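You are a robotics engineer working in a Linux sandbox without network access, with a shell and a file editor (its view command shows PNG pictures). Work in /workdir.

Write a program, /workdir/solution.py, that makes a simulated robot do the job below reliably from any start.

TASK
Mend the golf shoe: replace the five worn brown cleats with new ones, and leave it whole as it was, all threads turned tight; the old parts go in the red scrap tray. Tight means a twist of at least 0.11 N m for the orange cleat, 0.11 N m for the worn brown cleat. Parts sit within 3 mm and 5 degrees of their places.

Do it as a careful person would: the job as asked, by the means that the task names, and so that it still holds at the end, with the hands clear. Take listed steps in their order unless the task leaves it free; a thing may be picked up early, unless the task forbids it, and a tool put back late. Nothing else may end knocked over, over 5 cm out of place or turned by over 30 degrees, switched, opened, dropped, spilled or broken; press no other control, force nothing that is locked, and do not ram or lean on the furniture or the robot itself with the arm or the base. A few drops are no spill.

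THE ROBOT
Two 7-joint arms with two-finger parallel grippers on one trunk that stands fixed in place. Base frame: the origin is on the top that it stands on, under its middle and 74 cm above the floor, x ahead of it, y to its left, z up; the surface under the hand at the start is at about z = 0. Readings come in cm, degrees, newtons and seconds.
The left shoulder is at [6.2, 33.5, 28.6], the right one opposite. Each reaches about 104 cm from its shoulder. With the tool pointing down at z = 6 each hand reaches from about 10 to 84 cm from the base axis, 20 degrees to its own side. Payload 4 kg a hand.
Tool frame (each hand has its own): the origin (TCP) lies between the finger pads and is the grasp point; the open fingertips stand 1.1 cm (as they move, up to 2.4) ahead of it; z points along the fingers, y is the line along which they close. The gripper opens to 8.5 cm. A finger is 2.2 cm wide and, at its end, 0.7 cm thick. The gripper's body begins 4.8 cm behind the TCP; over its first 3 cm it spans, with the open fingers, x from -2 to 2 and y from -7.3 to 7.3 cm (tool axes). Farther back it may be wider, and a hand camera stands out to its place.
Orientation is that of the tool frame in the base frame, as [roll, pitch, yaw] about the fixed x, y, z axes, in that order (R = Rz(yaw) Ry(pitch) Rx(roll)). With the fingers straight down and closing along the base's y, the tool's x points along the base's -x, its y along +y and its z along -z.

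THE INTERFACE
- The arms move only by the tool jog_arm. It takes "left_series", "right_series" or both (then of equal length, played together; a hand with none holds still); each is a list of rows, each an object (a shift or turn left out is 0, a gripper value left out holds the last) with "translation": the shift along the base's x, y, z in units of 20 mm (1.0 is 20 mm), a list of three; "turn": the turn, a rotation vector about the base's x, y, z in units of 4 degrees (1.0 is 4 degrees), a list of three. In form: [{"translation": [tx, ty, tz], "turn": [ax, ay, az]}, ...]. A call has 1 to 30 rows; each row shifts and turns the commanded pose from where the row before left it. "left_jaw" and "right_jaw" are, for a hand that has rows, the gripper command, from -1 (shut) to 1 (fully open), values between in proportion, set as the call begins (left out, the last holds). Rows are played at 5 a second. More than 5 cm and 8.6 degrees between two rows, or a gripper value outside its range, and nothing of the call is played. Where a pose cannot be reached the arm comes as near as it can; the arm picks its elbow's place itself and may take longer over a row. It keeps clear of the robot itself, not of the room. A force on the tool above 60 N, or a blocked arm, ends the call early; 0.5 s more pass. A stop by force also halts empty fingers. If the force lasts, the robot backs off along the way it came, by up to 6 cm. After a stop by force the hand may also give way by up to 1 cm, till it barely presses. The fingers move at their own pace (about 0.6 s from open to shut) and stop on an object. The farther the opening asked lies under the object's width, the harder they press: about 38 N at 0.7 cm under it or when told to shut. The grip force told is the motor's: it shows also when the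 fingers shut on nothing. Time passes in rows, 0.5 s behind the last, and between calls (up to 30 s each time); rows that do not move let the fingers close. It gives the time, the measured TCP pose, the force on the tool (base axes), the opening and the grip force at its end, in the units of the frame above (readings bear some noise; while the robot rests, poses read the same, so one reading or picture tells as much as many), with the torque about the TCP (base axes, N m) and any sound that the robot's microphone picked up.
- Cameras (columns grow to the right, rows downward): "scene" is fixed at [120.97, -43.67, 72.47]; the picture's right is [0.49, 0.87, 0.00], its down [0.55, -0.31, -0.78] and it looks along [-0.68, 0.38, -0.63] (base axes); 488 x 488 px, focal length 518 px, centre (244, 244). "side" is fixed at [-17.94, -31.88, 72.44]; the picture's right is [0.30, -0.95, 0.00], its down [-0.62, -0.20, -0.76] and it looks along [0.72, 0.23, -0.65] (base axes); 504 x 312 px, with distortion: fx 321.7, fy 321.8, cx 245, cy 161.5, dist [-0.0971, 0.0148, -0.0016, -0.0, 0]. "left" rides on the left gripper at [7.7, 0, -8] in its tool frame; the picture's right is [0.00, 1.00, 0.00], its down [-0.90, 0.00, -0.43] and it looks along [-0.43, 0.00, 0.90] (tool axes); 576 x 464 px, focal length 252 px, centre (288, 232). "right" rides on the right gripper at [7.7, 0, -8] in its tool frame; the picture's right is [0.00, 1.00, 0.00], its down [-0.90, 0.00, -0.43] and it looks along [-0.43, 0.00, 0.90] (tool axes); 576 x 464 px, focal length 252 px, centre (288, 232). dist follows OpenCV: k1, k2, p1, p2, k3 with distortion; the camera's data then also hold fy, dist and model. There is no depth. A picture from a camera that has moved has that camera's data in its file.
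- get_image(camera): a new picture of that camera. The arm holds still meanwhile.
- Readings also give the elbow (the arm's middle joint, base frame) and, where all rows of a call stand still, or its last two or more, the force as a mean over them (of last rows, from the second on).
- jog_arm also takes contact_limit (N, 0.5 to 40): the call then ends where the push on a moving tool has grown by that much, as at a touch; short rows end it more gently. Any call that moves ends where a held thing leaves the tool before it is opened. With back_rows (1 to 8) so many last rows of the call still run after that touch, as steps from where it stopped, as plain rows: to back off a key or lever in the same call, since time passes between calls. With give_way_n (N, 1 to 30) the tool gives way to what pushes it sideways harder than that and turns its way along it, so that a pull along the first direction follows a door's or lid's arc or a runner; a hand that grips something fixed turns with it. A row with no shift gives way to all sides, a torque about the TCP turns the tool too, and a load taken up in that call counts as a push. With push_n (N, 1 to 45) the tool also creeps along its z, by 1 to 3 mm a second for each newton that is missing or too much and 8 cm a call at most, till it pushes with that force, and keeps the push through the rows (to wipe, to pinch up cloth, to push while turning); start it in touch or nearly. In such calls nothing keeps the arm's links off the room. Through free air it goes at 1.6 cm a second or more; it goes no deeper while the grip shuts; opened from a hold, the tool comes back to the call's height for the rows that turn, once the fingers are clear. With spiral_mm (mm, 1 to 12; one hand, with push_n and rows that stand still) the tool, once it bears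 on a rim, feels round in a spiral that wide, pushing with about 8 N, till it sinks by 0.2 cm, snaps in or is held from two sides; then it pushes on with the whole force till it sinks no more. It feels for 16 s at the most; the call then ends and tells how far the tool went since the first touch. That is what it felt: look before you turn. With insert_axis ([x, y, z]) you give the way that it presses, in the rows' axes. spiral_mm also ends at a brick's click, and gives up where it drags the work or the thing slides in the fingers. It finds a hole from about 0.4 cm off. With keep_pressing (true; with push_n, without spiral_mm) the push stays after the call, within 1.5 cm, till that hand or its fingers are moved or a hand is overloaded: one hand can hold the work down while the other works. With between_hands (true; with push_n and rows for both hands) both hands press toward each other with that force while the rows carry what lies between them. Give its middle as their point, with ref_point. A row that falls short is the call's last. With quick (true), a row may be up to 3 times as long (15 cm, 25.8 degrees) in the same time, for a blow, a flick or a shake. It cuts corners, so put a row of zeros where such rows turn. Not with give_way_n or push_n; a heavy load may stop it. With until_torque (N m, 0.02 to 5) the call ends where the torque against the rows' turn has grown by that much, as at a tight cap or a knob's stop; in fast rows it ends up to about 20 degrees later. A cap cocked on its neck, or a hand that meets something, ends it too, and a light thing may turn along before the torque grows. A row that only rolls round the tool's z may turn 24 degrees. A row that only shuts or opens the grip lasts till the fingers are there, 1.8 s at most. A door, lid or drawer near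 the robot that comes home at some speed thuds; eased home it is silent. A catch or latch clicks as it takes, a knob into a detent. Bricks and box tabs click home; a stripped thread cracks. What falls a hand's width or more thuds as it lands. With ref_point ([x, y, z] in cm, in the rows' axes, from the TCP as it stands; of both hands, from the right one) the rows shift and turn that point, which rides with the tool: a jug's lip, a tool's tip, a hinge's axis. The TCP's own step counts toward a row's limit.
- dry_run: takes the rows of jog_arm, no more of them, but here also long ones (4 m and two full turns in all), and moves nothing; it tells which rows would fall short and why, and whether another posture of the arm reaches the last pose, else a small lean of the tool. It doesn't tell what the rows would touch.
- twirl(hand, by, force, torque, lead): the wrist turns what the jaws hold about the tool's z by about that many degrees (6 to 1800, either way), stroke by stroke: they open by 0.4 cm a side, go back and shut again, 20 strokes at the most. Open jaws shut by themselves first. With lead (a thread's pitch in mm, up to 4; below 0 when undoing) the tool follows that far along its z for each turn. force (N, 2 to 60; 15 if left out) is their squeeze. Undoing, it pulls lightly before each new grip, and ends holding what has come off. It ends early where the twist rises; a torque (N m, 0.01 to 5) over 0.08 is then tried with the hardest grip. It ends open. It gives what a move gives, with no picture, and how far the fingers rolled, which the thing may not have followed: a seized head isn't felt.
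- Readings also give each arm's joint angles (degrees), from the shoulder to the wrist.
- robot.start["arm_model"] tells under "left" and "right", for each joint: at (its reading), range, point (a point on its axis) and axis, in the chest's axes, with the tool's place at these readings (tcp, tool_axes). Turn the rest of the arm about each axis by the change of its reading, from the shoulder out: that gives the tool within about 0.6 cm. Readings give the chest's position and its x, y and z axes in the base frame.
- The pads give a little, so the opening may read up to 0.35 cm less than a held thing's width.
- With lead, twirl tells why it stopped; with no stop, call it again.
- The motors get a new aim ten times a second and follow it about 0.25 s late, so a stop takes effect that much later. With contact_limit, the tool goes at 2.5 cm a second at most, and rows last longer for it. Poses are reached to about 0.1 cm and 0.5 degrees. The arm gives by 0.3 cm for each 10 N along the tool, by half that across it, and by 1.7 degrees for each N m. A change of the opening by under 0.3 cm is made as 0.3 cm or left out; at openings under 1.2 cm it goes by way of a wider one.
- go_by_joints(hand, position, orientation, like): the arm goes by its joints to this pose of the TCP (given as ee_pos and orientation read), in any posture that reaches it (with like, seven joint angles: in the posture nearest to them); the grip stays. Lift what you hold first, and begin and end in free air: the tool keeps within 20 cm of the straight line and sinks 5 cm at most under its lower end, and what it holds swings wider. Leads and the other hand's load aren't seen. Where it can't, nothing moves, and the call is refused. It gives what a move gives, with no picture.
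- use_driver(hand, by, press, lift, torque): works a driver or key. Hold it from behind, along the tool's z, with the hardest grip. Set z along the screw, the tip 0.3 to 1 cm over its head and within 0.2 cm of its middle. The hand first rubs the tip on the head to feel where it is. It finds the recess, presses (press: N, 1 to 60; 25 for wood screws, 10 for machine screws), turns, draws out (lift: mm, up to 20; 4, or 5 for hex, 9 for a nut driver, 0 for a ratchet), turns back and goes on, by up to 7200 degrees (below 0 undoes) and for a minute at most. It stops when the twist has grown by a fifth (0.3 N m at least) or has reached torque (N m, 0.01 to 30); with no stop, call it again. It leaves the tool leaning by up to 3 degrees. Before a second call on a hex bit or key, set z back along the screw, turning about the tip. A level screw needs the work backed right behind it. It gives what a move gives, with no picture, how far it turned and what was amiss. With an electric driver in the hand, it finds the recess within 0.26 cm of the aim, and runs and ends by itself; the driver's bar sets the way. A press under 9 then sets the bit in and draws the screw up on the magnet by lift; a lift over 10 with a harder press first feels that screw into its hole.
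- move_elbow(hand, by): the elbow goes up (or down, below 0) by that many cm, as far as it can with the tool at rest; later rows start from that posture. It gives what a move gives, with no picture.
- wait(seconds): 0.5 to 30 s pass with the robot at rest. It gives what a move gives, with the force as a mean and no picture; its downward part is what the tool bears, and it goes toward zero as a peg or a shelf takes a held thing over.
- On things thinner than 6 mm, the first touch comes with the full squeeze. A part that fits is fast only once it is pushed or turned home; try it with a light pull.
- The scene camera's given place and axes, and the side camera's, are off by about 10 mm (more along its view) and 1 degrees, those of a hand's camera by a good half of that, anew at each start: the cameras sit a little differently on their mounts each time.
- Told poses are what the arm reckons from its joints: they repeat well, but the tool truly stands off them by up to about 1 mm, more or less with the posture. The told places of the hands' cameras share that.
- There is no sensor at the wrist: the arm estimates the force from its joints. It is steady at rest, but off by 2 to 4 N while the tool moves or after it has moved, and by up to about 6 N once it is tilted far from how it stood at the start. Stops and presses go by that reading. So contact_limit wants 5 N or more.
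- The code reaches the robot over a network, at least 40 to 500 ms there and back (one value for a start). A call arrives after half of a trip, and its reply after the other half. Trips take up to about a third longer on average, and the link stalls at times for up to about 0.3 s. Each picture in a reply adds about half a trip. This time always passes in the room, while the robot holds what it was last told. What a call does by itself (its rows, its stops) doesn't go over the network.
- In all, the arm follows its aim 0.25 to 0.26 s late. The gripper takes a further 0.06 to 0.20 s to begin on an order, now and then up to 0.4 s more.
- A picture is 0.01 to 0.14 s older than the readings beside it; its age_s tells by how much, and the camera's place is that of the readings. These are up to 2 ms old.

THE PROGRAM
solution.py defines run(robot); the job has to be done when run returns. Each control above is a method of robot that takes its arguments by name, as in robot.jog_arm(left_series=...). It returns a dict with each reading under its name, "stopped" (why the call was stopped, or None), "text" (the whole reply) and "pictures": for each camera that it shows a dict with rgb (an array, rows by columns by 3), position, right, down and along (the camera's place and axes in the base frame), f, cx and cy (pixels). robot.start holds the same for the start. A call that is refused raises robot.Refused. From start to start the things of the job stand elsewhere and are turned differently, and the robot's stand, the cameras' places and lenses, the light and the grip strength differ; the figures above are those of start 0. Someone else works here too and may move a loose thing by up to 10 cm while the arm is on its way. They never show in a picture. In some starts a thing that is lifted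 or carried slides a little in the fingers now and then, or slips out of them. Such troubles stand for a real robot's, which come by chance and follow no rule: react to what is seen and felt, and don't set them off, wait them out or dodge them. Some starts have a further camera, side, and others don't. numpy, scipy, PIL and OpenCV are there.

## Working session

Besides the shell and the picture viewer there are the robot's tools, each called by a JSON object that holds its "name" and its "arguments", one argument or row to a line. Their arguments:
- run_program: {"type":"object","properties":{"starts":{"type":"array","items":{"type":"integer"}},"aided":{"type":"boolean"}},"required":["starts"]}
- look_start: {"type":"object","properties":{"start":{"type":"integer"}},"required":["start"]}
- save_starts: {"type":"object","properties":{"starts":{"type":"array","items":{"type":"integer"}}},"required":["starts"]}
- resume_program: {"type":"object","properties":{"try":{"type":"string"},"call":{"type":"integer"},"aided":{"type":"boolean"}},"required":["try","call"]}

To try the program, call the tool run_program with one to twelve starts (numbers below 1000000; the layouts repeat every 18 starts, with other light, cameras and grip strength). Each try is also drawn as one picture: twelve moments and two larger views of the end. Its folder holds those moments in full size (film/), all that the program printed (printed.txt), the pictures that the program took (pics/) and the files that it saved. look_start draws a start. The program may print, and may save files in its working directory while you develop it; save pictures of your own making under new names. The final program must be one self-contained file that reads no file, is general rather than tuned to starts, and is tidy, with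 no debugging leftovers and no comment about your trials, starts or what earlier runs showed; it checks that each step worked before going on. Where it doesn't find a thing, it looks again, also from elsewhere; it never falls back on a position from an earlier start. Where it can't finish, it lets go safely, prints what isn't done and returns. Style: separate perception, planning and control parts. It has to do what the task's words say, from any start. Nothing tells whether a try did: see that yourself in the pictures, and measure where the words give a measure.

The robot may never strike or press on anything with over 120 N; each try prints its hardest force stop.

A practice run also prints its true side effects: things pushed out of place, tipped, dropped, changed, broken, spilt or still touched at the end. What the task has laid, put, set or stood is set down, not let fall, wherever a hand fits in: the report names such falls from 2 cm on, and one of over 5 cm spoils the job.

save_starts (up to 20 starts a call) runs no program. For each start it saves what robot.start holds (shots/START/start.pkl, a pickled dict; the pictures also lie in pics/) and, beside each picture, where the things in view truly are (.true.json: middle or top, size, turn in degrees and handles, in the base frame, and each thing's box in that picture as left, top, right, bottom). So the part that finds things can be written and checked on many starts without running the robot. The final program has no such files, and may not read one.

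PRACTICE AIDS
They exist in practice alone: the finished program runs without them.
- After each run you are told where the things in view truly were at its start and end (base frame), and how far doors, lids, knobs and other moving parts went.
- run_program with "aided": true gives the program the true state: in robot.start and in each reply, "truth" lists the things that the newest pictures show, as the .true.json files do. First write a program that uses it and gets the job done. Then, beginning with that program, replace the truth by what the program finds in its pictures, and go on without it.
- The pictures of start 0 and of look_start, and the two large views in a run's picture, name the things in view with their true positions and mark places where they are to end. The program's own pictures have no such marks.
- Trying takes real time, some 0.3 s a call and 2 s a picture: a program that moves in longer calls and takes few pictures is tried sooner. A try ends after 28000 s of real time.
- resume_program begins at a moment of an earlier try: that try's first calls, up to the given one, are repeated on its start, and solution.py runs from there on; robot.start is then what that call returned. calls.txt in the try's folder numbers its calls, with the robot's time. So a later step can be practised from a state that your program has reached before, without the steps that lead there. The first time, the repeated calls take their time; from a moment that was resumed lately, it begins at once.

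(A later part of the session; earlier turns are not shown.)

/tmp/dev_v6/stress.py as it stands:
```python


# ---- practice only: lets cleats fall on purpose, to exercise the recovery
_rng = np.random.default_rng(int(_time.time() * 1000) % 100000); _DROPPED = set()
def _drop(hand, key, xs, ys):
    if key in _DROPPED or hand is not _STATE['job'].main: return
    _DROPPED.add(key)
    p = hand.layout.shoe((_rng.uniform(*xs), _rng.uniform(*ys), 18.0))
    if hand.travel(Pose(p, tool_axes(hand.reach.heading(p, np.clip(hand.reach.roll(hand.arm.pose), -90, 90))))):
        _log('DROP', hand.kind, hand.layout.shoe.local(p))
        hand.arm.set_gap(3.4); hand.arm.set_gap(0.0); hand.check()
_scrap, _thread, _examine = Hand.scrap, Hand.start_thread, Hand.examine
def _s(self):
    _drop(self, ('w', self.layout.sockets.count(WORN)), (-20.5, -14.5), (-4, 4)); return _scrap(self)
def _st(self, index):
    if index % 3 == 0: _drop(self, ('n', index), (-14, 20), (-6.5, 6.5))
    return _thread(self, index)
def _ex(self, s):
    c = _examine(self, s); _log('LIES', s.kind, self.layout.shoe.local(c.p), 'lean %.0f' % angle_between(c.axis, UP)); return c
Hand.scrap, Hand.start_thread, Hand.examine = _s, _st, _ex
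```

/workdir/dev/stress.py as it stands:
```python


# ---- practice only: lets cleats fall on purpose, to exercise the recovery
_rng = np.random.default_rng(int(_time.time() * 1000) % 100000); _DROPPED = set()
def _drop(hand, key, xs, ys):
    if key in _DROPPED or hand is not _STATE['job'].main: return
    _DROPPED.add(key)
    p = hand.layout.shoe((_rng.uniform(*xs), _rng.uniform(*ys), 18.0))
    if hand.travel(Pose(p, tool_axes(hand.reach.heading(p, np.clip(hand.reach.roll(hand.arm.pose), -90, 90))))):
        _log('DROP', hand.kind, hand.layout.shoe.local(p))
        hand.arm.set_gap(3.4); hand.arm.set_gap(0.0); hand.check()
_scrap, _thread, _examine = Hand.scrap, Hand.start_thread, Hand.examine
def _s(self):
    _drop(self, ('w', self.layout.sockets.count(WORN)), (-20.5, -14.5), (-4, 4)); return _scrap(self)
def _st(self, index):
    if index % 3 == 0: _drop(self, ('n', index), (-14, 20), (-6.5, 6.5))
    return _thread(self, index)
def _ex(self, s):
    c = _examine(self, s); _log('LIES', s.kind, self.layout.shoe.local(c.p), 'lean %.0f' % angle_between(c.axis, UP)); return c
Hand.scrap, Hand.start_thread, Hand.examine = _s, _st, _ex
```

View /workdir/tmp/a.png

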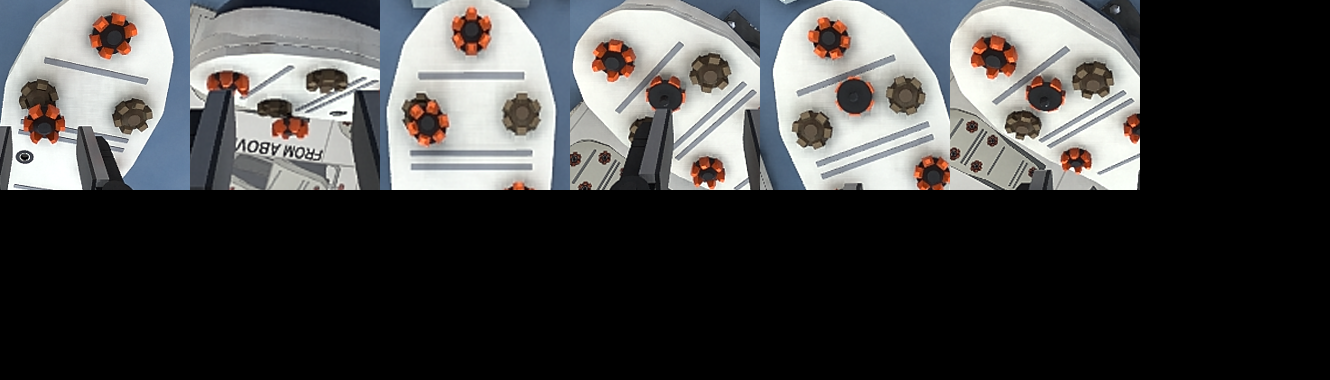

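```bash
cd /workdir && wc -l dev/p*.py && cat build.sh && cat dev/p4_*.py
```

```text
  160 dev/p1_common.py
  265 dev/p2_views.py
  218 dev/p3_cleats.py
  254 dev/p4_space.py
  350 dev/p5_layout.py
  120 dev/p6_arm.py
  362 dev/p7_hand.py
  262 dev/p8_job.py
 1991 total
#!/bin/sh
cd /workdir; cat dev/p[0-9]_*.py > solution.py
[ "$1" = dbg ] && cat dev/dbg.py >> solution.py
[ "$1" = stress ] && cat dev/dbg.py dev/stress.py >> solution.py
python -m py_compile solution.py && wc -l solution.py


# ======================================================================================
# Planning
# ======================================================================================

def shoe_solids(shoe):
    """The shoe, its stand, and the post, arm and screw of the stand's clamp at the heel."""
    outline = np.array(SOLE_OUTLINE)
    level = lambda scale, shift, z: np.c_[outline * scale + (shift, 0), np.full(len(outline), z)]
    body = np.r_[level(1, 0, SOLE_HEIGHT - 0.1), level(1, 0, 9.0), level((0.72, 0.88), -3.8, 5.5)]
    stand = [corners((-12.2, 3.9), (-3.9, 3.9), (0, 7)), corners((-14, 5.4), (-5.1, 5.1), (-1, 0.25))]
    clamp = [corners((-16.6, -15.4), (-0.5, 0.5), (1.4, 8.8)), corners((-16, -12), (-0.5, 0.5), (1.4, 3.0)),
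             np.roll(np.r_[ring(1.3, -18.9), ring(1.3, -13)], 1, axis=1) + 8.1 * UP]
    return [Solid(shoe(points), 0.1) for points in [body] + stand + clamp]


def leaflet_solids(leaflet):
    across = (-LEAFLET_WIDTH / 2, LEAFLET_WIDTH / 2)
    return [Solid(leaflet(np.r_[corners(across, (0, LEAFLET_FOOT), [0]),
                                corners(across, (LEAFLET_LEAN, LEAFLET_LEAN + 1), [LEAFLET_HEIGHT])]), 0.8)]


def holder_solids(holder):
    x, y = np.array(HOLDER_SIZE[:2]) / 2 + 0.1
    return [Solid(holder(corners((-x, x), (-y, y), (0, HOLDER_SIZE[2]))))]


def tray_solids(tray):
    x, y = np.array(TRAY_SIZE[:2]) / 2 + 0.1
    wall, high = TRAY_WALL + 0.2, (0, TRAY_SIZE[2])
    walls = [corners((s * x, s * (x - wall)), (-y, y), high) for s in (-1, 1)]
    walls += [corners((-x, x), (s * y, s * (y - wall)), high) for s in (-1, 1)]
    return [Solid(tray(points)) for points in walls + [corners((-x, x), (-y, y), (0, TRAY_FLOOR))]]


def room_solids(table, half_sizes, leeway=14.0, height=30.0):
    """Walls round the table that keep the hands off whatever may stand there."""
    x, y = half_sizes + leeway
    walls = [corners((s * x, s * 250), (-250, 250), (0, height)) for s in (-1, 1)]
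    walls += [corners((-250, 250), (s * y, s * 250), (0, height)) for s in (-1, 1)]
    return [Solid(table(points)) for points in walls]


def robot_solids(shoulders):
    column = lambda radius, top: np.r_[ring(radius, 0), ring(radius, top)]
    return ([Solid(column(4.9, 11)), Solid(column(3.6, 90))]
            + [Solid(column(5.5, 34) + (x, y, 0)) for x, y, _ in shoulders])


def cleat_solid(centre, margin=0.1):
    return Solid(np.r_[ring(CLEAT_RADIUS, -0.9), ring(CLEAT_RADIUS, HEAD_HALF)] + centre, margin)


@functools.lru_cache(None)
def hand_cloud(gap, loaded):
    """Points all over the hand, and how much room each of them wants."""
    clouds, wants = [], []
    for index, part in enumerate(hand_parts(gap)):
        finger = index in (0, 1, 3, 4)
        spacing, points = 0.55 if finger else 1.4, []
        for a, b, c in part[ConvexHull(part).simplices]:
            n = int(max(np.linalg.norm([a - b, b - c, c - a], axis=1)) / spacing) + 1
            points += [(i * a + j * b + (n - i - j) * c) / n for i in range(n + 1) for j in range(n + 1 - i)]
        points = np.r_[part, points]
        _, first = np.unique(np.round(points / spacing), axis=0, return_index=True)
        clouds.append(points[np.union1d(first, np.arange(len(part)))])
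        wants.append(np.full(len(clouds[-1]), 0.1 if finger else 0.4))
    if loaded:
        clouds.append(np.r_[ring(CLEAT_RADIUS, FINGER_TIP + 0.2), [(0, 0, FINGER_TIP + 0.7)]])
        wants.append(np.zeros(len(clouds[-1])))
    return np.vstack(clouds), np.concatenate(wants)


def tool_axes(heading, tilt=0.0):
    """Fingers down, the camera looking toward the heading; a positive tilt lifts the camera."""
    return turn_z(heading) @ turn_about([0, tilt, 0]) @ np.diag([-1.0, 1.0, -1.0])


def swing_and_heading(axes):
    """Splits the tool's axes into a lean from the vertical and a heading."""
    lean = turn_between(-UP, axes[:, 2])
    return rotation_vector(lean), azimuth(-(lean.T @ axes)[:, 0])


def straight(a, b, shift=1.0, turn=5.0):
    """Poses from a (left out) to b, at most so far apart."""
    rotvec = rotation_vector(b.R @ a.R.T)
    n = max(int(np.ceil(max(np.linalg.norm(b.p - a.p) / shift, np.linalg.norm(rotvec) / turn))), 1)
    return [Pose(a.p + (b.p - a.p) * k / n, turn_about(rotvec * k / n) @ a.R) for k in range(1, n + 1)]


def about(pose, centre, rotvec, rise=0.0):
    """Poses that turn about a centre, rising evenly."""
    n = int(np.ceil(np.linalg.norm(rotvec) / 8))
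    turns = [turn_about(np.asarray(rotvec, float) * k / n) for k in range(1, n + 1)]
    return [Pose(centre + R @ (pose.p - centre) + UP * rise * (k + 1) / n, R @ pose.R) for k, R in enumerate(turns)]


class Reach:
    """What an arm with its elbow up can reach."""
    NEAR, FAR = 26.0, 72.6

    def __init__(self, shoulder):
        self.shoulder = shoulder

    def wrist(self, pose):
        return pose.p - WRIST_BACK * pose.axis

    def elbow(self, pose):
        span = self.wrist(pose) - self.shoulder
        length, way = np.linalg.norm(span), unit(span)
        along = min((length ** 2 + UPPER_ARM ** 2 - FOREARM ** 2) / (2 * length), UPPER_ARM)
        return self.shoulder + along * way + np.sqrt(UPPER_ARM ** 2 - along ** 2) * unit(UP - way[2] * way)

    def wrist_angles(self, pose):
        """The last three joints: the forearm's twist, the wrist's bend and the hand's roll."""
        forearm = unit(self.wrist(pose) - self.elbow(pose))
        across = unit(np.cross(UP, self.wrist(pose) - self.shoulder))
        hinge = pose.R.T @ np.cross(pose.axis, forearm)
        return (azimuth((pose.axis @ np.cross(across, forearm), pose.axis @ across)),
                angle_between(forearm, pose.axis), azimuth((hinge[1], -hinge[0])))

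    def roll(self, pose):
        """How far the heading is from that with the camera on the far side."""
        return wrap(swing_and_heading(pose.R)[1] - azimuth(self.wrist(pose) - self.shoulder) - 180)

    def heading(self, point, roll=0.0):
        """The heading at which an upright tool over the point has this roll."""
        return azimuth(point - self.shoulder) + 180 + roll

    def high_pose(self, bearing, roll=0.0, radius=36.0):
        """An upright pose that is higher than all things on the table."""
        place = self.shoulder + turn_z(bearing) @ (radius, 0, 11)
        return Pose(place, tool_axes(self.heading(place, roll)))

    def slack(self, pose):
        """Roughly how many cm are left to the nearest limit, or to a straight wrist."""
        span = self.wrist(pose) - self.shoulder
        length, (twist, bend, roll) = np.linalg.norm(span), self.wrist_angles(pose)
        return min(self.FAR - length, length - self.NEAR, np.hypot(*span[:2]) - 12, (115 - abs(azimuth(span))) / 3,
                   (110 - bend) / 3, (bend - 10) / 3, (110 - abs(twist)) / 10, (145 - abs(roll)) / 8)

    def within(self, pose):
        """The pose, shifted level if that is needed to bring it into reach."""
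        span = self.wrist(pose) - self.shoulder
        length = np.clip(np.linalg.norm(span), self.NEAR, self.FAR)
        stretch = np.sqrt(max(length ** 2 - span[2] ** 2, 1)) / np.hypot(*span[:2])
        return pose.shifted((stretch - 1) * span * (1, 1, 0))

    def sweep(self, a, b):
        """Poses from a (left out) to b, round the shoulder and never through the last joint's stop."""
        def describe(pose):
            span = pose.p - self.shoulder
            return np.r_[np.hypot(*span[:2]), azimuth(span), pose.p[2], swing_and_heading(pose.R)[0], self.roll(pose)]

        first, change = describe(a), describe(b) - describe(a)
        turn = np.linalg.norm(change[3:6]) + abs(change[6] + change[1])
        n = int(max(np.linalg.norm(change[:3]) / 1.5, turn / 5)) + 1
        poses = []
        for k in range(1, n):
            radius, bearing, z, *swing, roll = first + change * k / n
            p, lean = self.shoulder * (1, 1, 0) + turn_z(bearing) @ (radius, 0, z), turn_about(swing)
            poses.append(self.within(Pose(p, lean @ tool_axes(self.heading(p + WRIST_BACK * lean[:, 2], roll)))))
        return poses + [b]


class Space:
    """Tells how much room a hand has among the solids."""
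    AMPLE = 3.0

    def __init__(self, reach, solids, gap=WORK_GAP, loaded=False, ground=0.0):
        self.reach, self.solids, self.gap, self.ground = reach, solids, gap, ground
        self.cloud, self.wants = hand_cloud(round(gap, 1), loaded)
        self.bulky = [s for s in solids if s.radius > 15 and s.distance(reach.shoulder) > 0]

    def room(self, pose):
        """The room to the ground, and to everything else."""
        wrist, elbow = self.reach.wrist(pose), self.reach.elbow(pose)
        forearm, upper_arm = np.linspace(wrist, elbow, 9), np.linspace(elbow, self.reach.shoulder, 11)[:-2]
        points, wants = np.r_[pose(self.cloud), forearm], np.r_[self.wants, np.full(len(forearm), ARM_RADIUS)]
        near = [s for s in self.solids if np.linalg.norm(s.middle - pose.p) < s.radius + 50]
        return ((points[:, 2] - wants).min() - self.ground,
                min([(s.distance(points) - wants).min() for s in near]
                    + [s.distance(upper_arm).min() - ARM_RADIUS for s in self.bulky] + [self.AMPLE]))

    def clearance(self, pose):
        return min(self.room(pose))

    def exits(self, pose, height):
        """Ways from a pose up to a height: straight up, or first backing off along the tool."""
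        if pose.p[2] >= height:
            return [[pose]]
        ways = []
        for back in (0, 6, 14) if pose.axis[2] > -0.99 else (0,):
            corner = pose.shifted(-back * pose.axis)
            top = corner.shifted(UP * max(height - corner.p[2], 0))
            ways.append([pose] + [self.reach.within(p) for p in straight(pose, corner) + straight(corner, top)])
        floor = min(self.clearance(pose), 0.3) - 0.1
        return [way for way in ways if all(self.clearance(p) >= floor for p in way)][:1]

    def routes(self, start, goal):
        """Clear ways from start to goal; the last ones go through the open space before the shoulder."""
        yield from self.direct_routes(start, goal)
        for roll in (np.clip(self.reach.roll(start), -120, 120), 0):
            middle = self.reach.high_pose(0, roll)
            for first, second in zip(self.direct_routes(start, middle), self.direct_routes(middle, goal)):
                yield first + second

    def direct_routes(self, start, goal):
        """The lowest way first; those that strain the wrist come last."""
        strained, ease = [], min(self.reach.slack(start), self.reach.slack(goal), 0) - 1
        for height in (-np.inf, 6, 11, 19, 24, 32, 40):
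            for out, back in itertools.product(self.exits(start, height), self.exits(goal, height)):
                between = self.reach.sweep(out[-1], back[-1])
                floor = min(self.clearance(out[-1]), self.clearance(back[-1]), 1.2) - 0.05
                sensible = floor > 0.4 or len(between) < 5 or height >= 32
                if sensible and all(self.clearance(p) >= floor for p in between):
                    route = out[1:] + between + back[-2::-1]
                    if all(self.reach.slack(p) > ease for p in route):
                        yield route
                    else:
                        strained.append(route)
        yield from reversed(strained)

    def viewpoints(self, target, distance, now, others=()):
        """Poses from which the camera sees the target, the best first; others are earlier eyes."""
        rated, tilts = [], (-35, -20, -5, 17.5, 35, 50, 65)
        for heading, tilt, stretch in itertools.product(range(0, 360, 20), tilts, (1, 1.3, 1.6)):
            axes = tool_axes(heading, tilt)
            sight = axes @ SIGHT
            pose = Pose(target - stretch * distance * sight - axes @ CAMERA_PLACE, axes)
            slack = self.reach.slack(pose)
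            if slack > 0:
                apart = min((angle_between(sight, target - eye) for eye in others), default=90)
                effort = 0.12 * abs(self.reach.roll(pose) - self.reach.roll(now)) + 0.06 * abs(self.reach.roll(pose))
                rated.append((0.6 * angle_between(sight, -UP) + 4 * max(38 - apart, 0)
                              + 4 * max(5 - slack, 0) + 120 * (stretch - 1) + effort, pose))
        hemmed_in, partly_hidden = [], []
        for _, pose in sorted(rated, key=lambda item: item[0]):
            shown = self.share_in_sight(pose, target)
            if shown < 0.5 or self.clearance(pose) <= 1.0:
                continue
            if shown < 1:
                partly_hidden.append(pose)
            elif in_sight(self.solids, pose(CAMERA_PLACE), target + ring(2.0, 1.0, 8)).all():
                yield pose
            else:
                hemmed_in.append(pose)
        yield from hemmed_in + partly_hidden

    def share_in_sight(self, pose, target):
        """How much of a cleat at the target the camera would see."""
        return in_sight(self.solids, pose(CAMERA_PLACE), target + ring(1.2, 0.3, 6)).mean()
```

```bash
cd /workdir && cat dev/p5_*.py
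```

```text
# ---- What stands where ----------------------------------------------------------------

@dataclass(eq=False)
class Sighting:
    """A loose cleat: where it was seen, from how far, and how often taking it has failed."""
    kind: str
    p: np.ndarray
    distance: float
    failures: int = 0


class Layout:
    """What is known of the things on the table."""
    MOVABLE = {"leaflet": (LEAFLET, leaflet_solids), "holder": (HOLDER, holder_solids), "tray": (TRAY, tray_solids)}

    def __init__(self, shoulders):
        self.shoulders, self.robot = np.array(shoulders), robot_solids(shoulders)
        self.table, self.table_half_sizes, self.walls = None, None, []
        self.shoe, self.shoe_solids = None, []
        self.places, self.place_solids = {}, {}
        self.sockets = [None] * len(SOCKETS)
        self.loose, self.overviews = [], []
        self.watched = set()  # the kinds of loose cleats that each picture is searched for
        self.ground = LEAFLET_HEIGHT + 0.5  # the hands stay above this till the table is surveyed

    def set_table(self, pose, half_sizes):
        self.table, self.table_half_sizes, self.walls = pose, half_sizes + 1, room_solids(pose, half_sizes)

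    def table_bounds(self):
        x, y = self.table_half_sizes
        outline = self.table(corners((-x, x), (-y, y), [0]))
        return outline.min(0), outline.max(0)

    def in_range(self, points):
        """Which points are over the table and near enough to an arm."""
        nearest = np.min([np.linalg.norm((points - shoulder)[..., :2], axis=-1) for shoulder in self.shoulders], axis=0)
        return (abs(self.table.local(points)[..., :2]) < self.table_half_sizes).all(-1) & (nearest < 105)

    def set_shoe(self, pose):
        self.shoe, self.shoe_solids = pose, shoe_solids(pose)

    def set_place(self, name, pose):
        self.places[name], self.place_solids[name] = pose, self.MOVABLE[name][1](pose)

    def socket(self, index):
        return self.shoe((*SOCKETS[index], SOLE_HEIGHT))

    def socket_under(self, cleat):
        """The index of the socket that a cleat stands in, if it does."""
        return next((i for i in range(len(SOCKETS)) if cleat.axis[2] > 0.97
                     and np.linalg.norm((cleat.p - self.socket(i) - 0.6 * UP) * (2, 2, 1)) < 0.7), None)

    def furniture(self, *but):
        return self.robot + self.shoe_solids + [s for name, solids in self.place_solids.items()
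                                                if name not in but for s in solids]

    def seated(self):
        """The middles of the cleats in the sole."""
        return [self.socket(i) + UP * HEAD_HALF for i, kind in enumerate(self.sockets) if kind in (NEW, WORN)]

    def solids(self, but=None):
        """Everything, but for a cleat at the given point."""
        centres = [s.p for s in self.loose] + self.seated()
        cleats = [cleat_solid(c) for c in centres if but is None or np.linalg.norm(c - but) > 1.5]
        return self.walls + self.furniture() + cleats

    def is_over(self, name, size, point, margin=0.0):
        return name in self.places and (abs(self.places[name].local(point)[:2]) < np.array(size[:2]) / 2 - margin).all()

    def in_tray(self, point):
        return point[2] < SOLE_HEIGHT / 2 and self.is_over("tray", TRAY_SIZE, point, TRAY_WALL)

    def scrapped(self):
        return [s for s in self.loose if s.kind == WORN and self.in_tray(s.p)]

    def strays(self, kind):
        """The loose cleats that are still to be taken."""
        return [s for s in self.loose if s.kind == kind and s.failures < 4 and s not in self.scrapped()]

    def is_bare(self, point, radius):
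        """Whether there is table, and nothing else, around the point."""
        around = point * (1, 1, 0) + np.r_[ring(radius, 0), ring(radius / 2, 0)]
        return (min(solid.distance(point * (1, 1, 0) + UP) for solid in self.solids()) > radius
                and evidence(self.overviews, "blue", around, self.furniture())[0].min() > 0.1)

    def settled(self, cleat, sight):
        """The cleat, moved along a line of sight onto what it rests on, if that is near."""
        floors = [TRAY_FLOOR if self.in_tray(cleat.p) else 0.0, SOLE_HEIGHT]
        if self.is_over("holder", HOLDER_SIZE, cleat.p):
            floors += [HOLDER_SIZE[2], HOLDER_SIZE[2] - STEM_LENGTH]
        rise = min((self.shoe.p[2] + floor + resting_height(cleat.axis) - cleat.p[2] for floor in floors), key=abs)
        return cleat.shifted(sight * rise / sight[2]) if abs(rise) < 0.6 else cleat

    def notice(self, view, held=()):
        """Takes in what a view shows; held are the solids of what is in the fingers."""
        for name in list(self.places):
            self.follow_place(view, name, held)
        screens = self.furniture("holder", "tray") + list(held) + [cleat_solid(c, 0.4) for c in self.seated()]
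        for kind in self.watched:
            self.update_loose(view, kind, self.cleats_in(view, kind, screens), self.furniture() + list(held))

    def agreement(self, view, name, held=(), pose=None, **options):
        template, screens = self.MOVABLE[name][0], self.furniture(name) + list(held)
        return agreement([view], template, pose or self.places[name], screens, **options)

    def follow_place(self, view, name, held=(), doubt=0.6):
        """Finds a thing anew if the view shows that it has been moved."""
        share, fit = self.agreement(view, name, held)
        if share > 0.4 and fit < doubt:
            before = self.places[name]
            pose, _ = locate([view], self.MOVABLE[name][0], before.p, 11, self.furniture(name) + list(held))
            share, better = self.agreement(view, name, held, pose)
            if share > 0.5 and better > max(0.65, fit + 0.15):
                for sighting in self.scrapped() if name == "tray" else ():
                    sighting.p = sighting.p + pose.p - before.p
                self.set_place(name, pose)

    def cleats_in(self, view, kind, screens):
        eye, found = view.camera.p, []
        for point in spot_cleats(view, kind, *self.table_bounds(), 0.9):
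            raised = point + (eye - point) * (HOLDER_SIZE[2] - 0.2) / (eye[2] - point[2])
            point = raised if self.is_over("holder", HOLDER_SIZE, raised, 0.7) else point
            taken = kind == NEW and any(np.linalg.norm((s.p - point)[:2]) < 1.8 for s in self.scrapped())
            if self.in_range(point) and not taken and in_sight(screens, eye, point + ring(0.6, 0, 4)).sum() > 2:
                found.append(point)
        for point in spot_cleats(view, kind, self.shoe.p - 18, self.shoe.p + 18, SOLE_HEIGHT + 0.6):
            on_sole = cv2.pointPolygonTest(np.float32(SOLE_OUTLINE), tuple(self.shoe.local(point)[:2]), True) > 0.3
            if (on_sole and in_sight(screens, eye, point + ring(1.0, 0, 4)).sum() > 2
                    and all(np.linalg.norm((point - c)[:2]) > 1.9 for c in self.seated())):
                found.append(point)
        return found

    def update_loose(self, view, kind, points, screens):
        unseen = [s for s in self.loose if s.kind == kind]
        for point in points:
            distance = np.linalg.norm(point - view.camera.p)
            twin = min(unseen, key=lambda s: np.linalg.norm(s.p - point), default=None)
            if twin is None or np.linalg.norm(twin.p - point) > 2.4:
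                self.loose.append(Sighting(kind, point, distance))
                continue
            unseen.remove(twin)
            if distance < 1.3 * twin.distance:
                twin.p, twin.distance = point, distance
        for s in unseen:
            near_enough = np.linalg.norm(s.p - view.camera.p) < max(1.1 * s.distance, 32)
            gone = kind == NEW or view.sample(view.colour("brown"), s.p + ring(0.6, 0)).mean() < 0.4
            if gone and near_enough and is_plain(view, s.p) and view.sees(s.p + ring(2.0, 0.2), screens).min() > 0.9:
                self.loose.remove(s)

    def forget(self, point):
        self.loose = [s for s in self.loose if np.linalg.norm(s.p - point) > 1.9]

    def remember(self, kind, point, failures=0):
        self.forget(point)
        self.loose.append(Sighting(kind, point, 15.0, failures))
        return self.loose[-1]

    def doubt(self, index):
        """Takes a socket's cleat for a loose one, so that it is examined anew."""
        kind, self.sockets[index] = self.sockets[index], EMPTY
        self.watched.add(kind)
        self.remember(kind, self.socket(index) + 0.6 * UP)


# ---- Grasps: a cleat's angle in the hand is 0 if the stem points ahead ----------------

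LOW_TILT, HIGH_TILT = -40.0, 63.0
GRASP_TILTS = (-40, -30, -20, -10, 0, 10, 20, 30, 37, 45, 52, 58, 63)
APPROACH, LIFT = 4.5, 0.8
GOOD_HOLD = 0.35  # how far inside the pads' edges a cleat's origin should be
STROKE = 150.0


def angle_in_hand(axis):
    return azimuth((-axis[2], axis[0]))


def is_square(held):
    """Whether a cleat that is held so can be screwed in."""
    return angle_between(held.axis, -UP) < 6 and abs(held.p[0]) < 0.7 and -0.05 < FINGER_TIP - held.p[2] < 0.65


def resting_height(axis):
    """How far a cleat's origin is above its lowest point."""
    level = np.hypot(*axis[:2])
    return max(CLEAT_RADIUS * level + HEAD_HALF * abs(axis[2]),
               STEM_RADIUS * level + (HEAD_HALF + STEM_LENGTH) * axis[2])


def way_to_rest(angle):
    """The most upright lean at which a cleat held at this angle can rest, and the tool's tilt for it."""
    return next((lean, wrap(angle - lean)) for lean in (0, -90, 90, 180)
                if LOW_TILT - 4 <= wrap(angle - lean) <= HIGH_TILT + 4)


def next_tilt(lean):
    """The tilt of the grasp by which a cleat at rest at this lean comes nearer to upright."""
    return {0: 0.0, 90: HIGH_TILT - 90}.get(lean, HIGH_TILT)


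def pad_point(tilt, room, angle=None):
    """Where on the pads to take a cleat that has this much room under it, and how well it is held there.

    Given the angle in the hand, the fingers also leave room for setting it down later.
    """
    x, depth = np.meshgrid(np.arange(-0.9, 0.91, 0.05), np.arange(-0.1, 0.71, 0.05))

    def drop(degrees):
        lean = np.radians(degrees)
        return (FINGER_HALF_WIDTH + np.sign(lean) * x) * abs(np.sin(lean)) + depth * np.cos(lean)

    hold = np.minimum(np.minimum(FINGER_HALF_WIDTH - abs(x), depth), GOOD_HOLD)
    merit = hold - 0.05 * abs(x) - 0.02 * depth - 10 * np.maximum(drop(tilt) - room, 0)
    if angle is not None:
        lean, later = way_to_rest(angle)
        merit -= 0.6 * np.maximum(drop(later) - resting_height(turn_about([0, lean, 0]) @ UP) + 0.12, 0)
    best = np.unravel_index(np.argmax(merit), merit.shape)
    return np.array([x[best], 0, FINGER_TIP - depth[best]]), float(merit[best])


def grasp_way(grasp):
    """The poses from where the approach begins to the grasp, and those of lifting and leaving."""
    before, lifted = grasp.shifted(-APPROACH * grasp.axis), grasp.shifted(LIFT * UP)
    return [before] + straight(before, grasp, 1.5), [lifted] + straight(lifted, before.shifted(LIFT * UP), 1.5)


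def handle_of(cleat, gap):
    """Where fingers with this gap can take a cleat, and the lines along which they may close."""
    if gap == FACE_GAP:
        return cleat.p - 0.2 * cleat.axis, [turn_z(turn) @ cleat.axis for turn in (0, 15, -15, 180, 195, 165)]
    level = np.cross(cleat.axis, UP) if abs(cleat.axis[2]) < 0.999 else (0, 1, 0)
    lines = [turn_about(bearing * cleat.axis) @ unit(level) for bearing in range(0, 360, 10)]
    if gap == STEM_GAP:
        return cleat.p + 0.5 * UP, lines if cleat.axis[2] < -0.95 else []
    return cleat.p, lines


def plan_grasps(space, cleat, kind, least_room, least_slack):
    """Tool poses that take the cleat, the best first."""
    (handle, lines), rated = handle_of(cleat, space.gap), []
    for y in lines:
        if abs(y[2]) > 0.45:
            continue
        steepest = unit(-UP + y[2] * y)
        plumb = np.column_stack([np.cross(y, steepest), y, steepest])
        aligned = -angle_in_hand(plumb.T @ cleat.axis)
        for tilt in GRASP_TILTS + ((aligned,) if 1 < abs(aligned) and LOW_TILT < aligned < HIGH_TILT else ()):
            axes = turn_about(tilt * y) @ plumb
            slack = space.reach.slack(Pose(handle - (FINGER_TIP - GOOD_HOLD) * axes[:, 2], axes))
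            if slack < least_slack:
                continue
            angle = angle_in_hand(axes.T @ cleat.axis) if kind == NEW and space.gap != FACE_GAP else None
            regrips = 0 if angle is None or abs(angle) < 4 else 1 + abs(way_to_rest(angle)[0]) // 90
            under = resting_height(cleat.axis) - abs(y[2]) * (space.gap / 2 + 0.75)
            for spare in (0.2, 0.42, 0.65):
                point, hold = pad_point(tilt, under - spare, angle)
                grasp = Pose(handle - axes @ point, axes)
                ground, room = space.room(grasp)
                if hold > -0.02 and ground > 0 and room > least_room:
                    rated.append((100 * regrips + 0.5 * abs(tilt) + 450 * max(0.25 - hold, 0) + 60 * (GOOD_HOLD - hold)
                                  + 30 * max(1.2 - room, 0) + 4 * max(5 - slack, 0) + 100 * abs(y[2])
                                  + 60 * (1 - space.share_in_sight(grasp, cleat.p)), grasp))
                    break
    for _, grasp in sorted(rated, key=lambda item: item[0]):
        poses = sum(grasp_way(grasp), [])
        if all(space.clearance(p) > min(least_room, 0) and space.reach.slack(p) > least_slack - 0.8 for p in poses):
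            yield grasp


@dataclass
class Regrip:
    """Setting a held cleat down and taking it anew: the two tool poses, and the cleat at rest."""
    release: Pose
    grasp: Pose
    cleat: Pose

    def swing(self):
        """The way of the open fingers from one pose to the other, on both sides of the cleat all along."""
        rotvec = rotation_vector(self.grasp.R @ self.release.R.T)
        first, last = self.release.local(self.cleat.p), self.grasp.local(self.cleat.p)
        poses = []
        for share in np.linspace(0, 1, int(np.linalg.norm(rotvec) / 6) + 2):
            axes = turn_about(share * rotvec) @ self.release.R
            pose = Pose(self.cleat.p - axes @ (first + share * (last - first)), axes)
            tips = pose(corners((-FINGER_HALF_WIDTH, FINGER_HALF_WIDTH), [0], [FINGER_TIP]))
            poses.append(pose.shifted(UP * max(0.45 - tips[:, 2].min(), 0)))
        return poses


def regrip_at(place, heading, held):
    """The regrip at a place on the table that brings a held cleat nearer to stem ahead."""
    lean, tilt = way_to_rest(angle_in_hand(held.axis))
    first, second = tool_axes(heading, tilt), tool_axes(heading, next_tilt(lean))
    height = resting_height(first @ held.axis)
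    point, _ = pad_point(next_tilt(lean), height - 0.2, wrap(next_tilt(lean) + lean))
    spot = place + UP * height
    return Regrip(Pose(spot - first @ held.p, first), Pose(spot - second @ point, second), Pose(spot, first @ held.R))


def plan_staging(space, layout, held, now, taker=None):
    """Bare places, with headings, the best first: for a regrip, or for the taker's arm to fetch the cleat from."""
    reach, rated = space.reach, []
    for radius, bearing in itertools.product(range(34, 82, 4), range(-96, 97, 6)):
        place = reach.shoulder * (1, 1, 0) + turn_z(bearing) @ (radius, 0, layout.shoe.p[2])
        if taker and taker.slack(Pose(place + 3 * UP, tool_axes(taker.heading(place)))) < 2:
            continue
        if np.linalg.norm(place - layout.shoe.p) > 50 or not layout.is_bare(place, 5.5):
            continue
        for roll in range(-100, 101, 20):
            plan = regrip_at(place, reach.heading(place, roll), held)
            swing = [] if taker else straight(plan.release, plan.grasp, 10, 30)
            slack = min(reach.slack(p) for p in [plan.release] + swing)
            if slack > 0.5:
                rated.append((0.5 * np.linalg.norm(place - now.p) + 0.3 * np.linalg.norm(place - layout.shoe.p)
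                              + 0.1 * abs(reach.roll(plan.release) - reach.roll(now)) + 6 * max(5 - slack, 0),
                              place, reach.heading(place, roll), plan))
    for _, place, heading, plan in sorted(rated, key=lambda item: item[0]):
        if all(space.room(p)[1] > 1.5 for p in ([plan.release] if taker else plan.swing()[::2] + [plan.grasp])):
            yield place, heading


def plan_scrapping(space, layout, held):
    """Tool poses that set a held cleat on the tray's floor, clear of those in it; the best first."""
    tray, rated = layout.places["tray"], []
    others = [s.p for s in layout.loose if layout.in_tray(s.p)]
    for x, y, heading, tilt in itertools.product((-4.2, -2.1, 0, 2.1, 4.2), (-2.4, 0, 2.4), range(0, 360, 30),
                                                 (0, -12, 12, 24, 36)):
        axes = tool_axes(tray.yaw + heading, tilt)
        spot = tray((x, y, TRAY_FLOOR + max(resting_height(axes @ held.axis), 1.0)))
        pose = Pose(spot - axes @ held.p, axes)
        slack = space.reach.slack(pose)
        if slack > 0.3:
            apart = min((np.linalg.norm((p - spot)[:2]) for p in others), default=9)
            rated.append((abs(tilt) + 3 * max(4 - slack, 0) + 25 * max(3.8 - apart, 0) - np.hypot(x, y), pose))
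    for least_room in (0.3, -0.3):
        for _, pose in sorted(rated, key=lambda item: item[0]):
            if all(space.clearance(pose.shifted(UP * z)) > least_room for z in (0.5, 2, 4)):
                yield pose


def plan_stroke(space, socket, angle):
    """The tool's axes at the beginning of a stroke by this angle over a socket."""
    def ease(middle):
        poses = [Pose(socket + UP * (FINGER_TIP + 1.5), tool_axes(space.reach.heading(socket, middle + angle * share)))
                 for share in np.linspace(-0.5, 0.5, 7)]
        return min(min(space.reach.slack(p), 10 * space.clearance(p), 2) for p in poses)

    return tool_axes(space.reach.heading(socket, max((0, -25, 25, -50, 50), key=ease) - angle / 2))
```

```bash
cd /workdir && cat dev/p8_*.py
```

```text
class Job:
    """The whole repair: it always takes the step that is due, so a failed one is simply tried again."""
    MAX_SETBACKS, MAX_LOOKS = 40, 30
    LEAST_FIT = {"shoe": 0.6, "leaflet": 0.45, "holder": 0.6, "tray": 0.6}
    # The fingers' gap, the least room and the least slack for a grasp. Both hands try a group before the next one.
    GRASP_LEVELS = ([(WORK_GAP, 0.15, 0.3), (NARROW_GAP, 0.05, 0.3)],
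                    [(gap, 0.05, -0.8) for gap in (NARROW_GAP, FACE_GAP, STEM_GAP)],
                    [(FACE_GAP, -0.5, -0.8), (STEM_GAP, -0.5, -0.8), (NARROW_GAP, -0.3, -0.8)],
                    [(NARROW_GAP, -0.8, -0.8)])

    def __init__(self, robot):
        self.robot = robot
        self.layout = Layout([shoulder_of(robot.start, side) for side in ("left", "right")])
        self.main, self.helper = (Hand(robot, side, self.layout) for side in ("right", "left"))
        self.hand = None  # the one that is at work
        self.worn_count = self.worn_given_up = 0
        self.tight, self.half_in = set(), set()
        self.surveyed = self.audited = False

    def do(self):
        setbacks = 0
        while step := self.next_step():
            try:
                step()
            except (Trouble, self.robot.Refused) as trouble:
                print("Setback:", trouble)
                setbacks += 1
                if setbacks > self.MAX_SETBACKS:
                    raise Unfinished("too many setbacks") from trouble
                if self.hand:
                    self.hand.recover()

    def next_step(self):
        sockets = self.layout.sockets
        if not self.surveyed:
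            return self.survey
        if self.hand.kind and self.hand is self.helper:
            return self.hand_over
        if self.hand.kind:
            return self.fit if self.hand.kind == NEW else self.hand.scrap
        if self.worn_astray() > self.worn_given_up:
            return lambda: self.fetch(WORN)
        for index, kind in enumerate(sockets):
            if kind == NEW and index not in self.tight:
                return lambda: self.tighten(index)
        if EMPTY in sockets:
            return lambda: self.fetch(NEW)
        if WORN in sockets:
            return lambda: self.use(self.main).unscrew(sockets.index(WORN))
        return None if self.audited else self.audit

    def worn_astray(self):
        return self.worn_count - self.layout.sockets.count(WORN) - len(self.layout.scrapped())

    def use(self, hand):
        """Puts a hand to work, the other being parked."""
        if hand is not self.hand:
            self.hand.park()
            self.hand = hand
            hand.open()
        if hand.shoe is None:
            watched, self.layout.watched = self.layout.watched, set()
            try:
                hand.study_sole()
            finally:
                self.layout.watched = watched
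        self.layout.set_shoe(hand.shoe)
        return hand

    # ---- Finding things

    def survey(self):
        layout = self.layout
        if self.hand is None:
            self.choose_hands()
        self.hand.open()
        self.overlook([layout.shoe((x, y, 0)) for x, y in ((0, -22), (0, 0), (-22, 0), (0, 20), (28, 10), (28, -10))])
        shoe = self.find("shoe", SHOE, layout.overviews) if layout.overviews else None
        if shoe is None:
            raise Trouble("the shoe was not found")
        layout.set_shoe(shoe)
        self.find_places(layout.overviews)
        layout.ground = 0.0
        views = self.hand.study_sole()
        for view in layout.overviews:
            view.update()
        layout.overviews += views
        self.find_places(layout.overviews)
        layout.sockets[:] = [socket_state(views, layout.socket(i)) for i in range(len(SOCKETS))]
        if None in layout.sockets or "tray" not in layout.places:
            raise Trouble("the tray or a socket was not seen")
        self.worn_count = layout.sockets.count(WORN)
        layout.watched = {NEW}
        for view in layout.overviews:
            layout.notice(view)
        self.surveyed = True

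    def choose_hands(self):
        """The arm nearer to the shoe does the work; the other one gets out of its way."""
        hands = {hand.arm.side: hand for hand in (self.main, self.helper)}
        views = [View(picture, hands[name].arm.mount, hands[name].arm.gap) if name in hands else View(picture)
                 for name, picture in self.robot.start["pictures"].items()]
        shoe, _ = max((locate([view], SHOE, (45, 0), 55) for view in views), key=lambda found: found[1])
        self.layout.set_shoe(shoe)
        self.main, self.helper = sorted(hands.values(), key=lambda hand: np.linalg.norm(hand.reach.shoulder - shoe.p))
        for hand in hands.values():
            hand.arm.shift(max(self.layout.ground + 4 - hand.arm.pose.p[2], 0) * UP, 2.0)
            hand.arm.ease_wrist()
        self.helper.park()
        self.hand = self.main

    def overlook(self, targets):
        views = [self.hand.look_at(np.array(target, float), 50) for target in targets]
        self.layout.overviews += [view for view in views if view]

    def find(self, name, template, views):
        """The pose of a large thing, if need be from further views; None if it is nowhere."""
        layout, known = self.layout, len(self.layout.overviews)
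        screens = layout.robot if name == "shoe" else layout.robot + layout.shoe_solids
        around, within = (layout.shoe((25, 0, 0)), 20) if name == "holder" else (layout.shoe.p, 45)
        for target in [None, (30, -35, 0), (75, -25, 0), (75, 25, 0), (30, 35, 0), (25, 0, 0)]:
            if target:
                self.overlook([target])
            pose, fit = locate(views + layout.overviews[known:], template, around, within + 20 * bool(target), screens)
            if fit > self.LEAST_FIT[name]:
                return pose
        return None

    def find_places(self, views):
        self.layout.set_table(*find_table(views, self.layout.shoe.p, self.layout.furniture()))
        for name, (template, _) in self.layout.MOVABLE.items():
            pose = self.find(name, template, list(views))
            if pose:
                self.layout.set_place(name, pose)

    def search(self, kind):
        """Looks over the table, outward from the likeliest place, till a missing cleat is seen."""
        layout = self.layout
        layout.watched.add(kind)
        found = lambda: layout.strays(kind) or (kind == WORN and self.worn_astray() <= self.worn_given_up)
        around = self.hand.let_go_at if self.hand.let_go_at is not None else layout.shoe((20, 0, 0))
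        low, high = layout.table_bounds()
        cells = corners(np.arange(low[0], high[0], 2.0), np.arange(low[1], high[1], 2.0), [0.9])
        cells = np.r_[cells[layout.in_range(cells)], [layout.socket(i) + UP for i in range(len(SOCKETS))]]
        cells = cells[np.min([solid.distance(cells) for solid in layout.furniture("holder", "tray")], axis=0) > 0.8]
        cells = cells[np.argsort(np.linalg.norm((cells - around)[:, :2], axis=1))]
        for hand in (self.main, self.helper):
            self.use(hand).open()
            unseen, tried = np.ones(len(cells), bool), np.zeros(len(cells), bool)
            for _ in range(self.MAX_LOOKS):
                if found() or not (unseen & ~tried).any():
                    break
                target = cells[unseen & ~tried][0]
                view = hand.look_at(target, 30)
                tried |= np.linalg.norm(cells - target, axis=1) < 5
                if view:
                    spans = np.linalg.norm(view.camera.p - cells, axis=1)
                    plain = (spans < 50) & (view.camera.p[2] - cells[:, 2] > 0.5 * spans)
                    unseen &= ~(plain & (view.sees(cells[:, None], layout.furniture())[:, 0] > 0.9))
            if found():
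                return True
            cells = cells[unseen]
        return False

    # ---- The steps

    def fetch(self, kind):
        """Takes up a loose cleat."""
        layout = self.layout
        if not layout.strays(kind):
            if self.search(kind):
                return
            if kind == NEW:
                raise Unfinished("no further new cleat was found")
            self.worn_given_up = self.worn_astray()
            return
        sighting = min(layout.strays(kind), key=lambda s: (s.p[2] < SOLE_HEIGHT, s.failures,
                                                           np.linalg.norm(s.p - self.hand.arm.pose.p)))
        sighting.failures += 1
        hands = [self.hand] + [hand for hand in (self.main, self.helper) if hand is not self.hand]
        hands.sort(key=lambda hand: (hand is self.helper) != (sighting.failures == 3))
        hand = self.use(hands[0])
        cleat = hand.examine(sighting)
        sighting = layout.remember(kind, cleat.p, sighting.failures)
        if (index := layout.socket_under(cleat)) is not None:
            layout.forget(cleat.p)
            layout.sockets[index] = kind
            return
        for group, taker in itertools.product(self.GRASP_LEVELS, hands):
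            for gap, room, slack in group:
                if next(plan_grasps(taker.space(cleat.p, gap), cleat, kind, room, slack), None):
                    if taker is not hand:
                        cleat, room, slack = self.use(taker).examine(sighting), room - 0.2, slack - 0.2
                    taker.pick(cleat, kind, plan_grasps(taker.space(cleat.p, gap), cleat, kind, room, slack), gap)
                    return
        raise Trouble("there is no room to take the cleat")

    def hand_over(self):
        self.helper.put_aside(self.main.reach)

    def fit(self):
        hand, index = self.hand, self.layout.sockets.index(EMPTY)
        if hand.opening == FACE_GAP:
            hand.put_aside()
        elif not is_square(hand.held):
            hand.regrip()
        elif hand.start_thread(index):
            self.half_in.add(index)
        else:
            hand.put_aside()
            raise Trouble("the cleat's thread did not take")

    def tighten(self, index):
        hand, strokes_due = self.use(self.main), int(index in self.half_in)
        self.half_in.discard(index)
        if hand.tighten(index, strokes_due):
            self.tight.add(index)
        else:
            hand.unscrew(index)

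    def audit(self):
        """Looks the sole and the tray over once more; what is amiss then becomes the next step."""
        layout, hand = self.layout, self.use(self.main)
        views = [hand.look_at(layout.shoe((x, 0, SOLE_HEIGHT)), 24) for x in (-6, 6)]
        for index in range(len(SOCKETS)):
            layout.sockets[index] = socket_state([v for v in views if v], layout.socket(index)) or layout.sockets[index]
        self.tight = {index for index in self.tight if layout.sockets[index] == NEW}
        layout.watched.add(WORN)
        hand.look_at(layout.places["tray"].p, 22)
        self.audited = len(self.tight) == len(SOCKETS) and self.worn_astray() <= self.worn_given_up

    def leave(self):
        """Lays down what is held and takes the hand clear."""
        if self.hand is None:
            return
        for step in [self.hand.recover, lambda: self.hand.kind and self.hand.put_aside()] * 2 + [self.hand.park]:
            with contextlib.suppress(Trouble, self.robot.Refused):
                step()

    def left_to_do(self):
        sockets = self.layout.sockets
        if not self.surveyed:
            return ["the whole repair"]
        counts = {"worn cleats to take out": sockets.count(WORN), "empty sockets": sockets.count(EMPTY),
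                  "new cleats to tighten": sockets.count(NEW) - len(self.tight),
                  "worn cleats not seen in the tray": self.worn_astray()}
        return [f"{what}: {count}" for what, count in counts.items() if count > 0]


def run(robot):
    job = Job(robot)
    try:
        job.do()
    except Exception as reason:  # whatever stops the job, the hand still lets go and gets clear
        print("Stopping:", repr(reason))
    job.leave()
    if undone := job.left_to_do():
        print("Not done - " + "; ".join(undone))
    else:
        print("Done: all cleats are new and tight, the worn ones are in the tray.")
```

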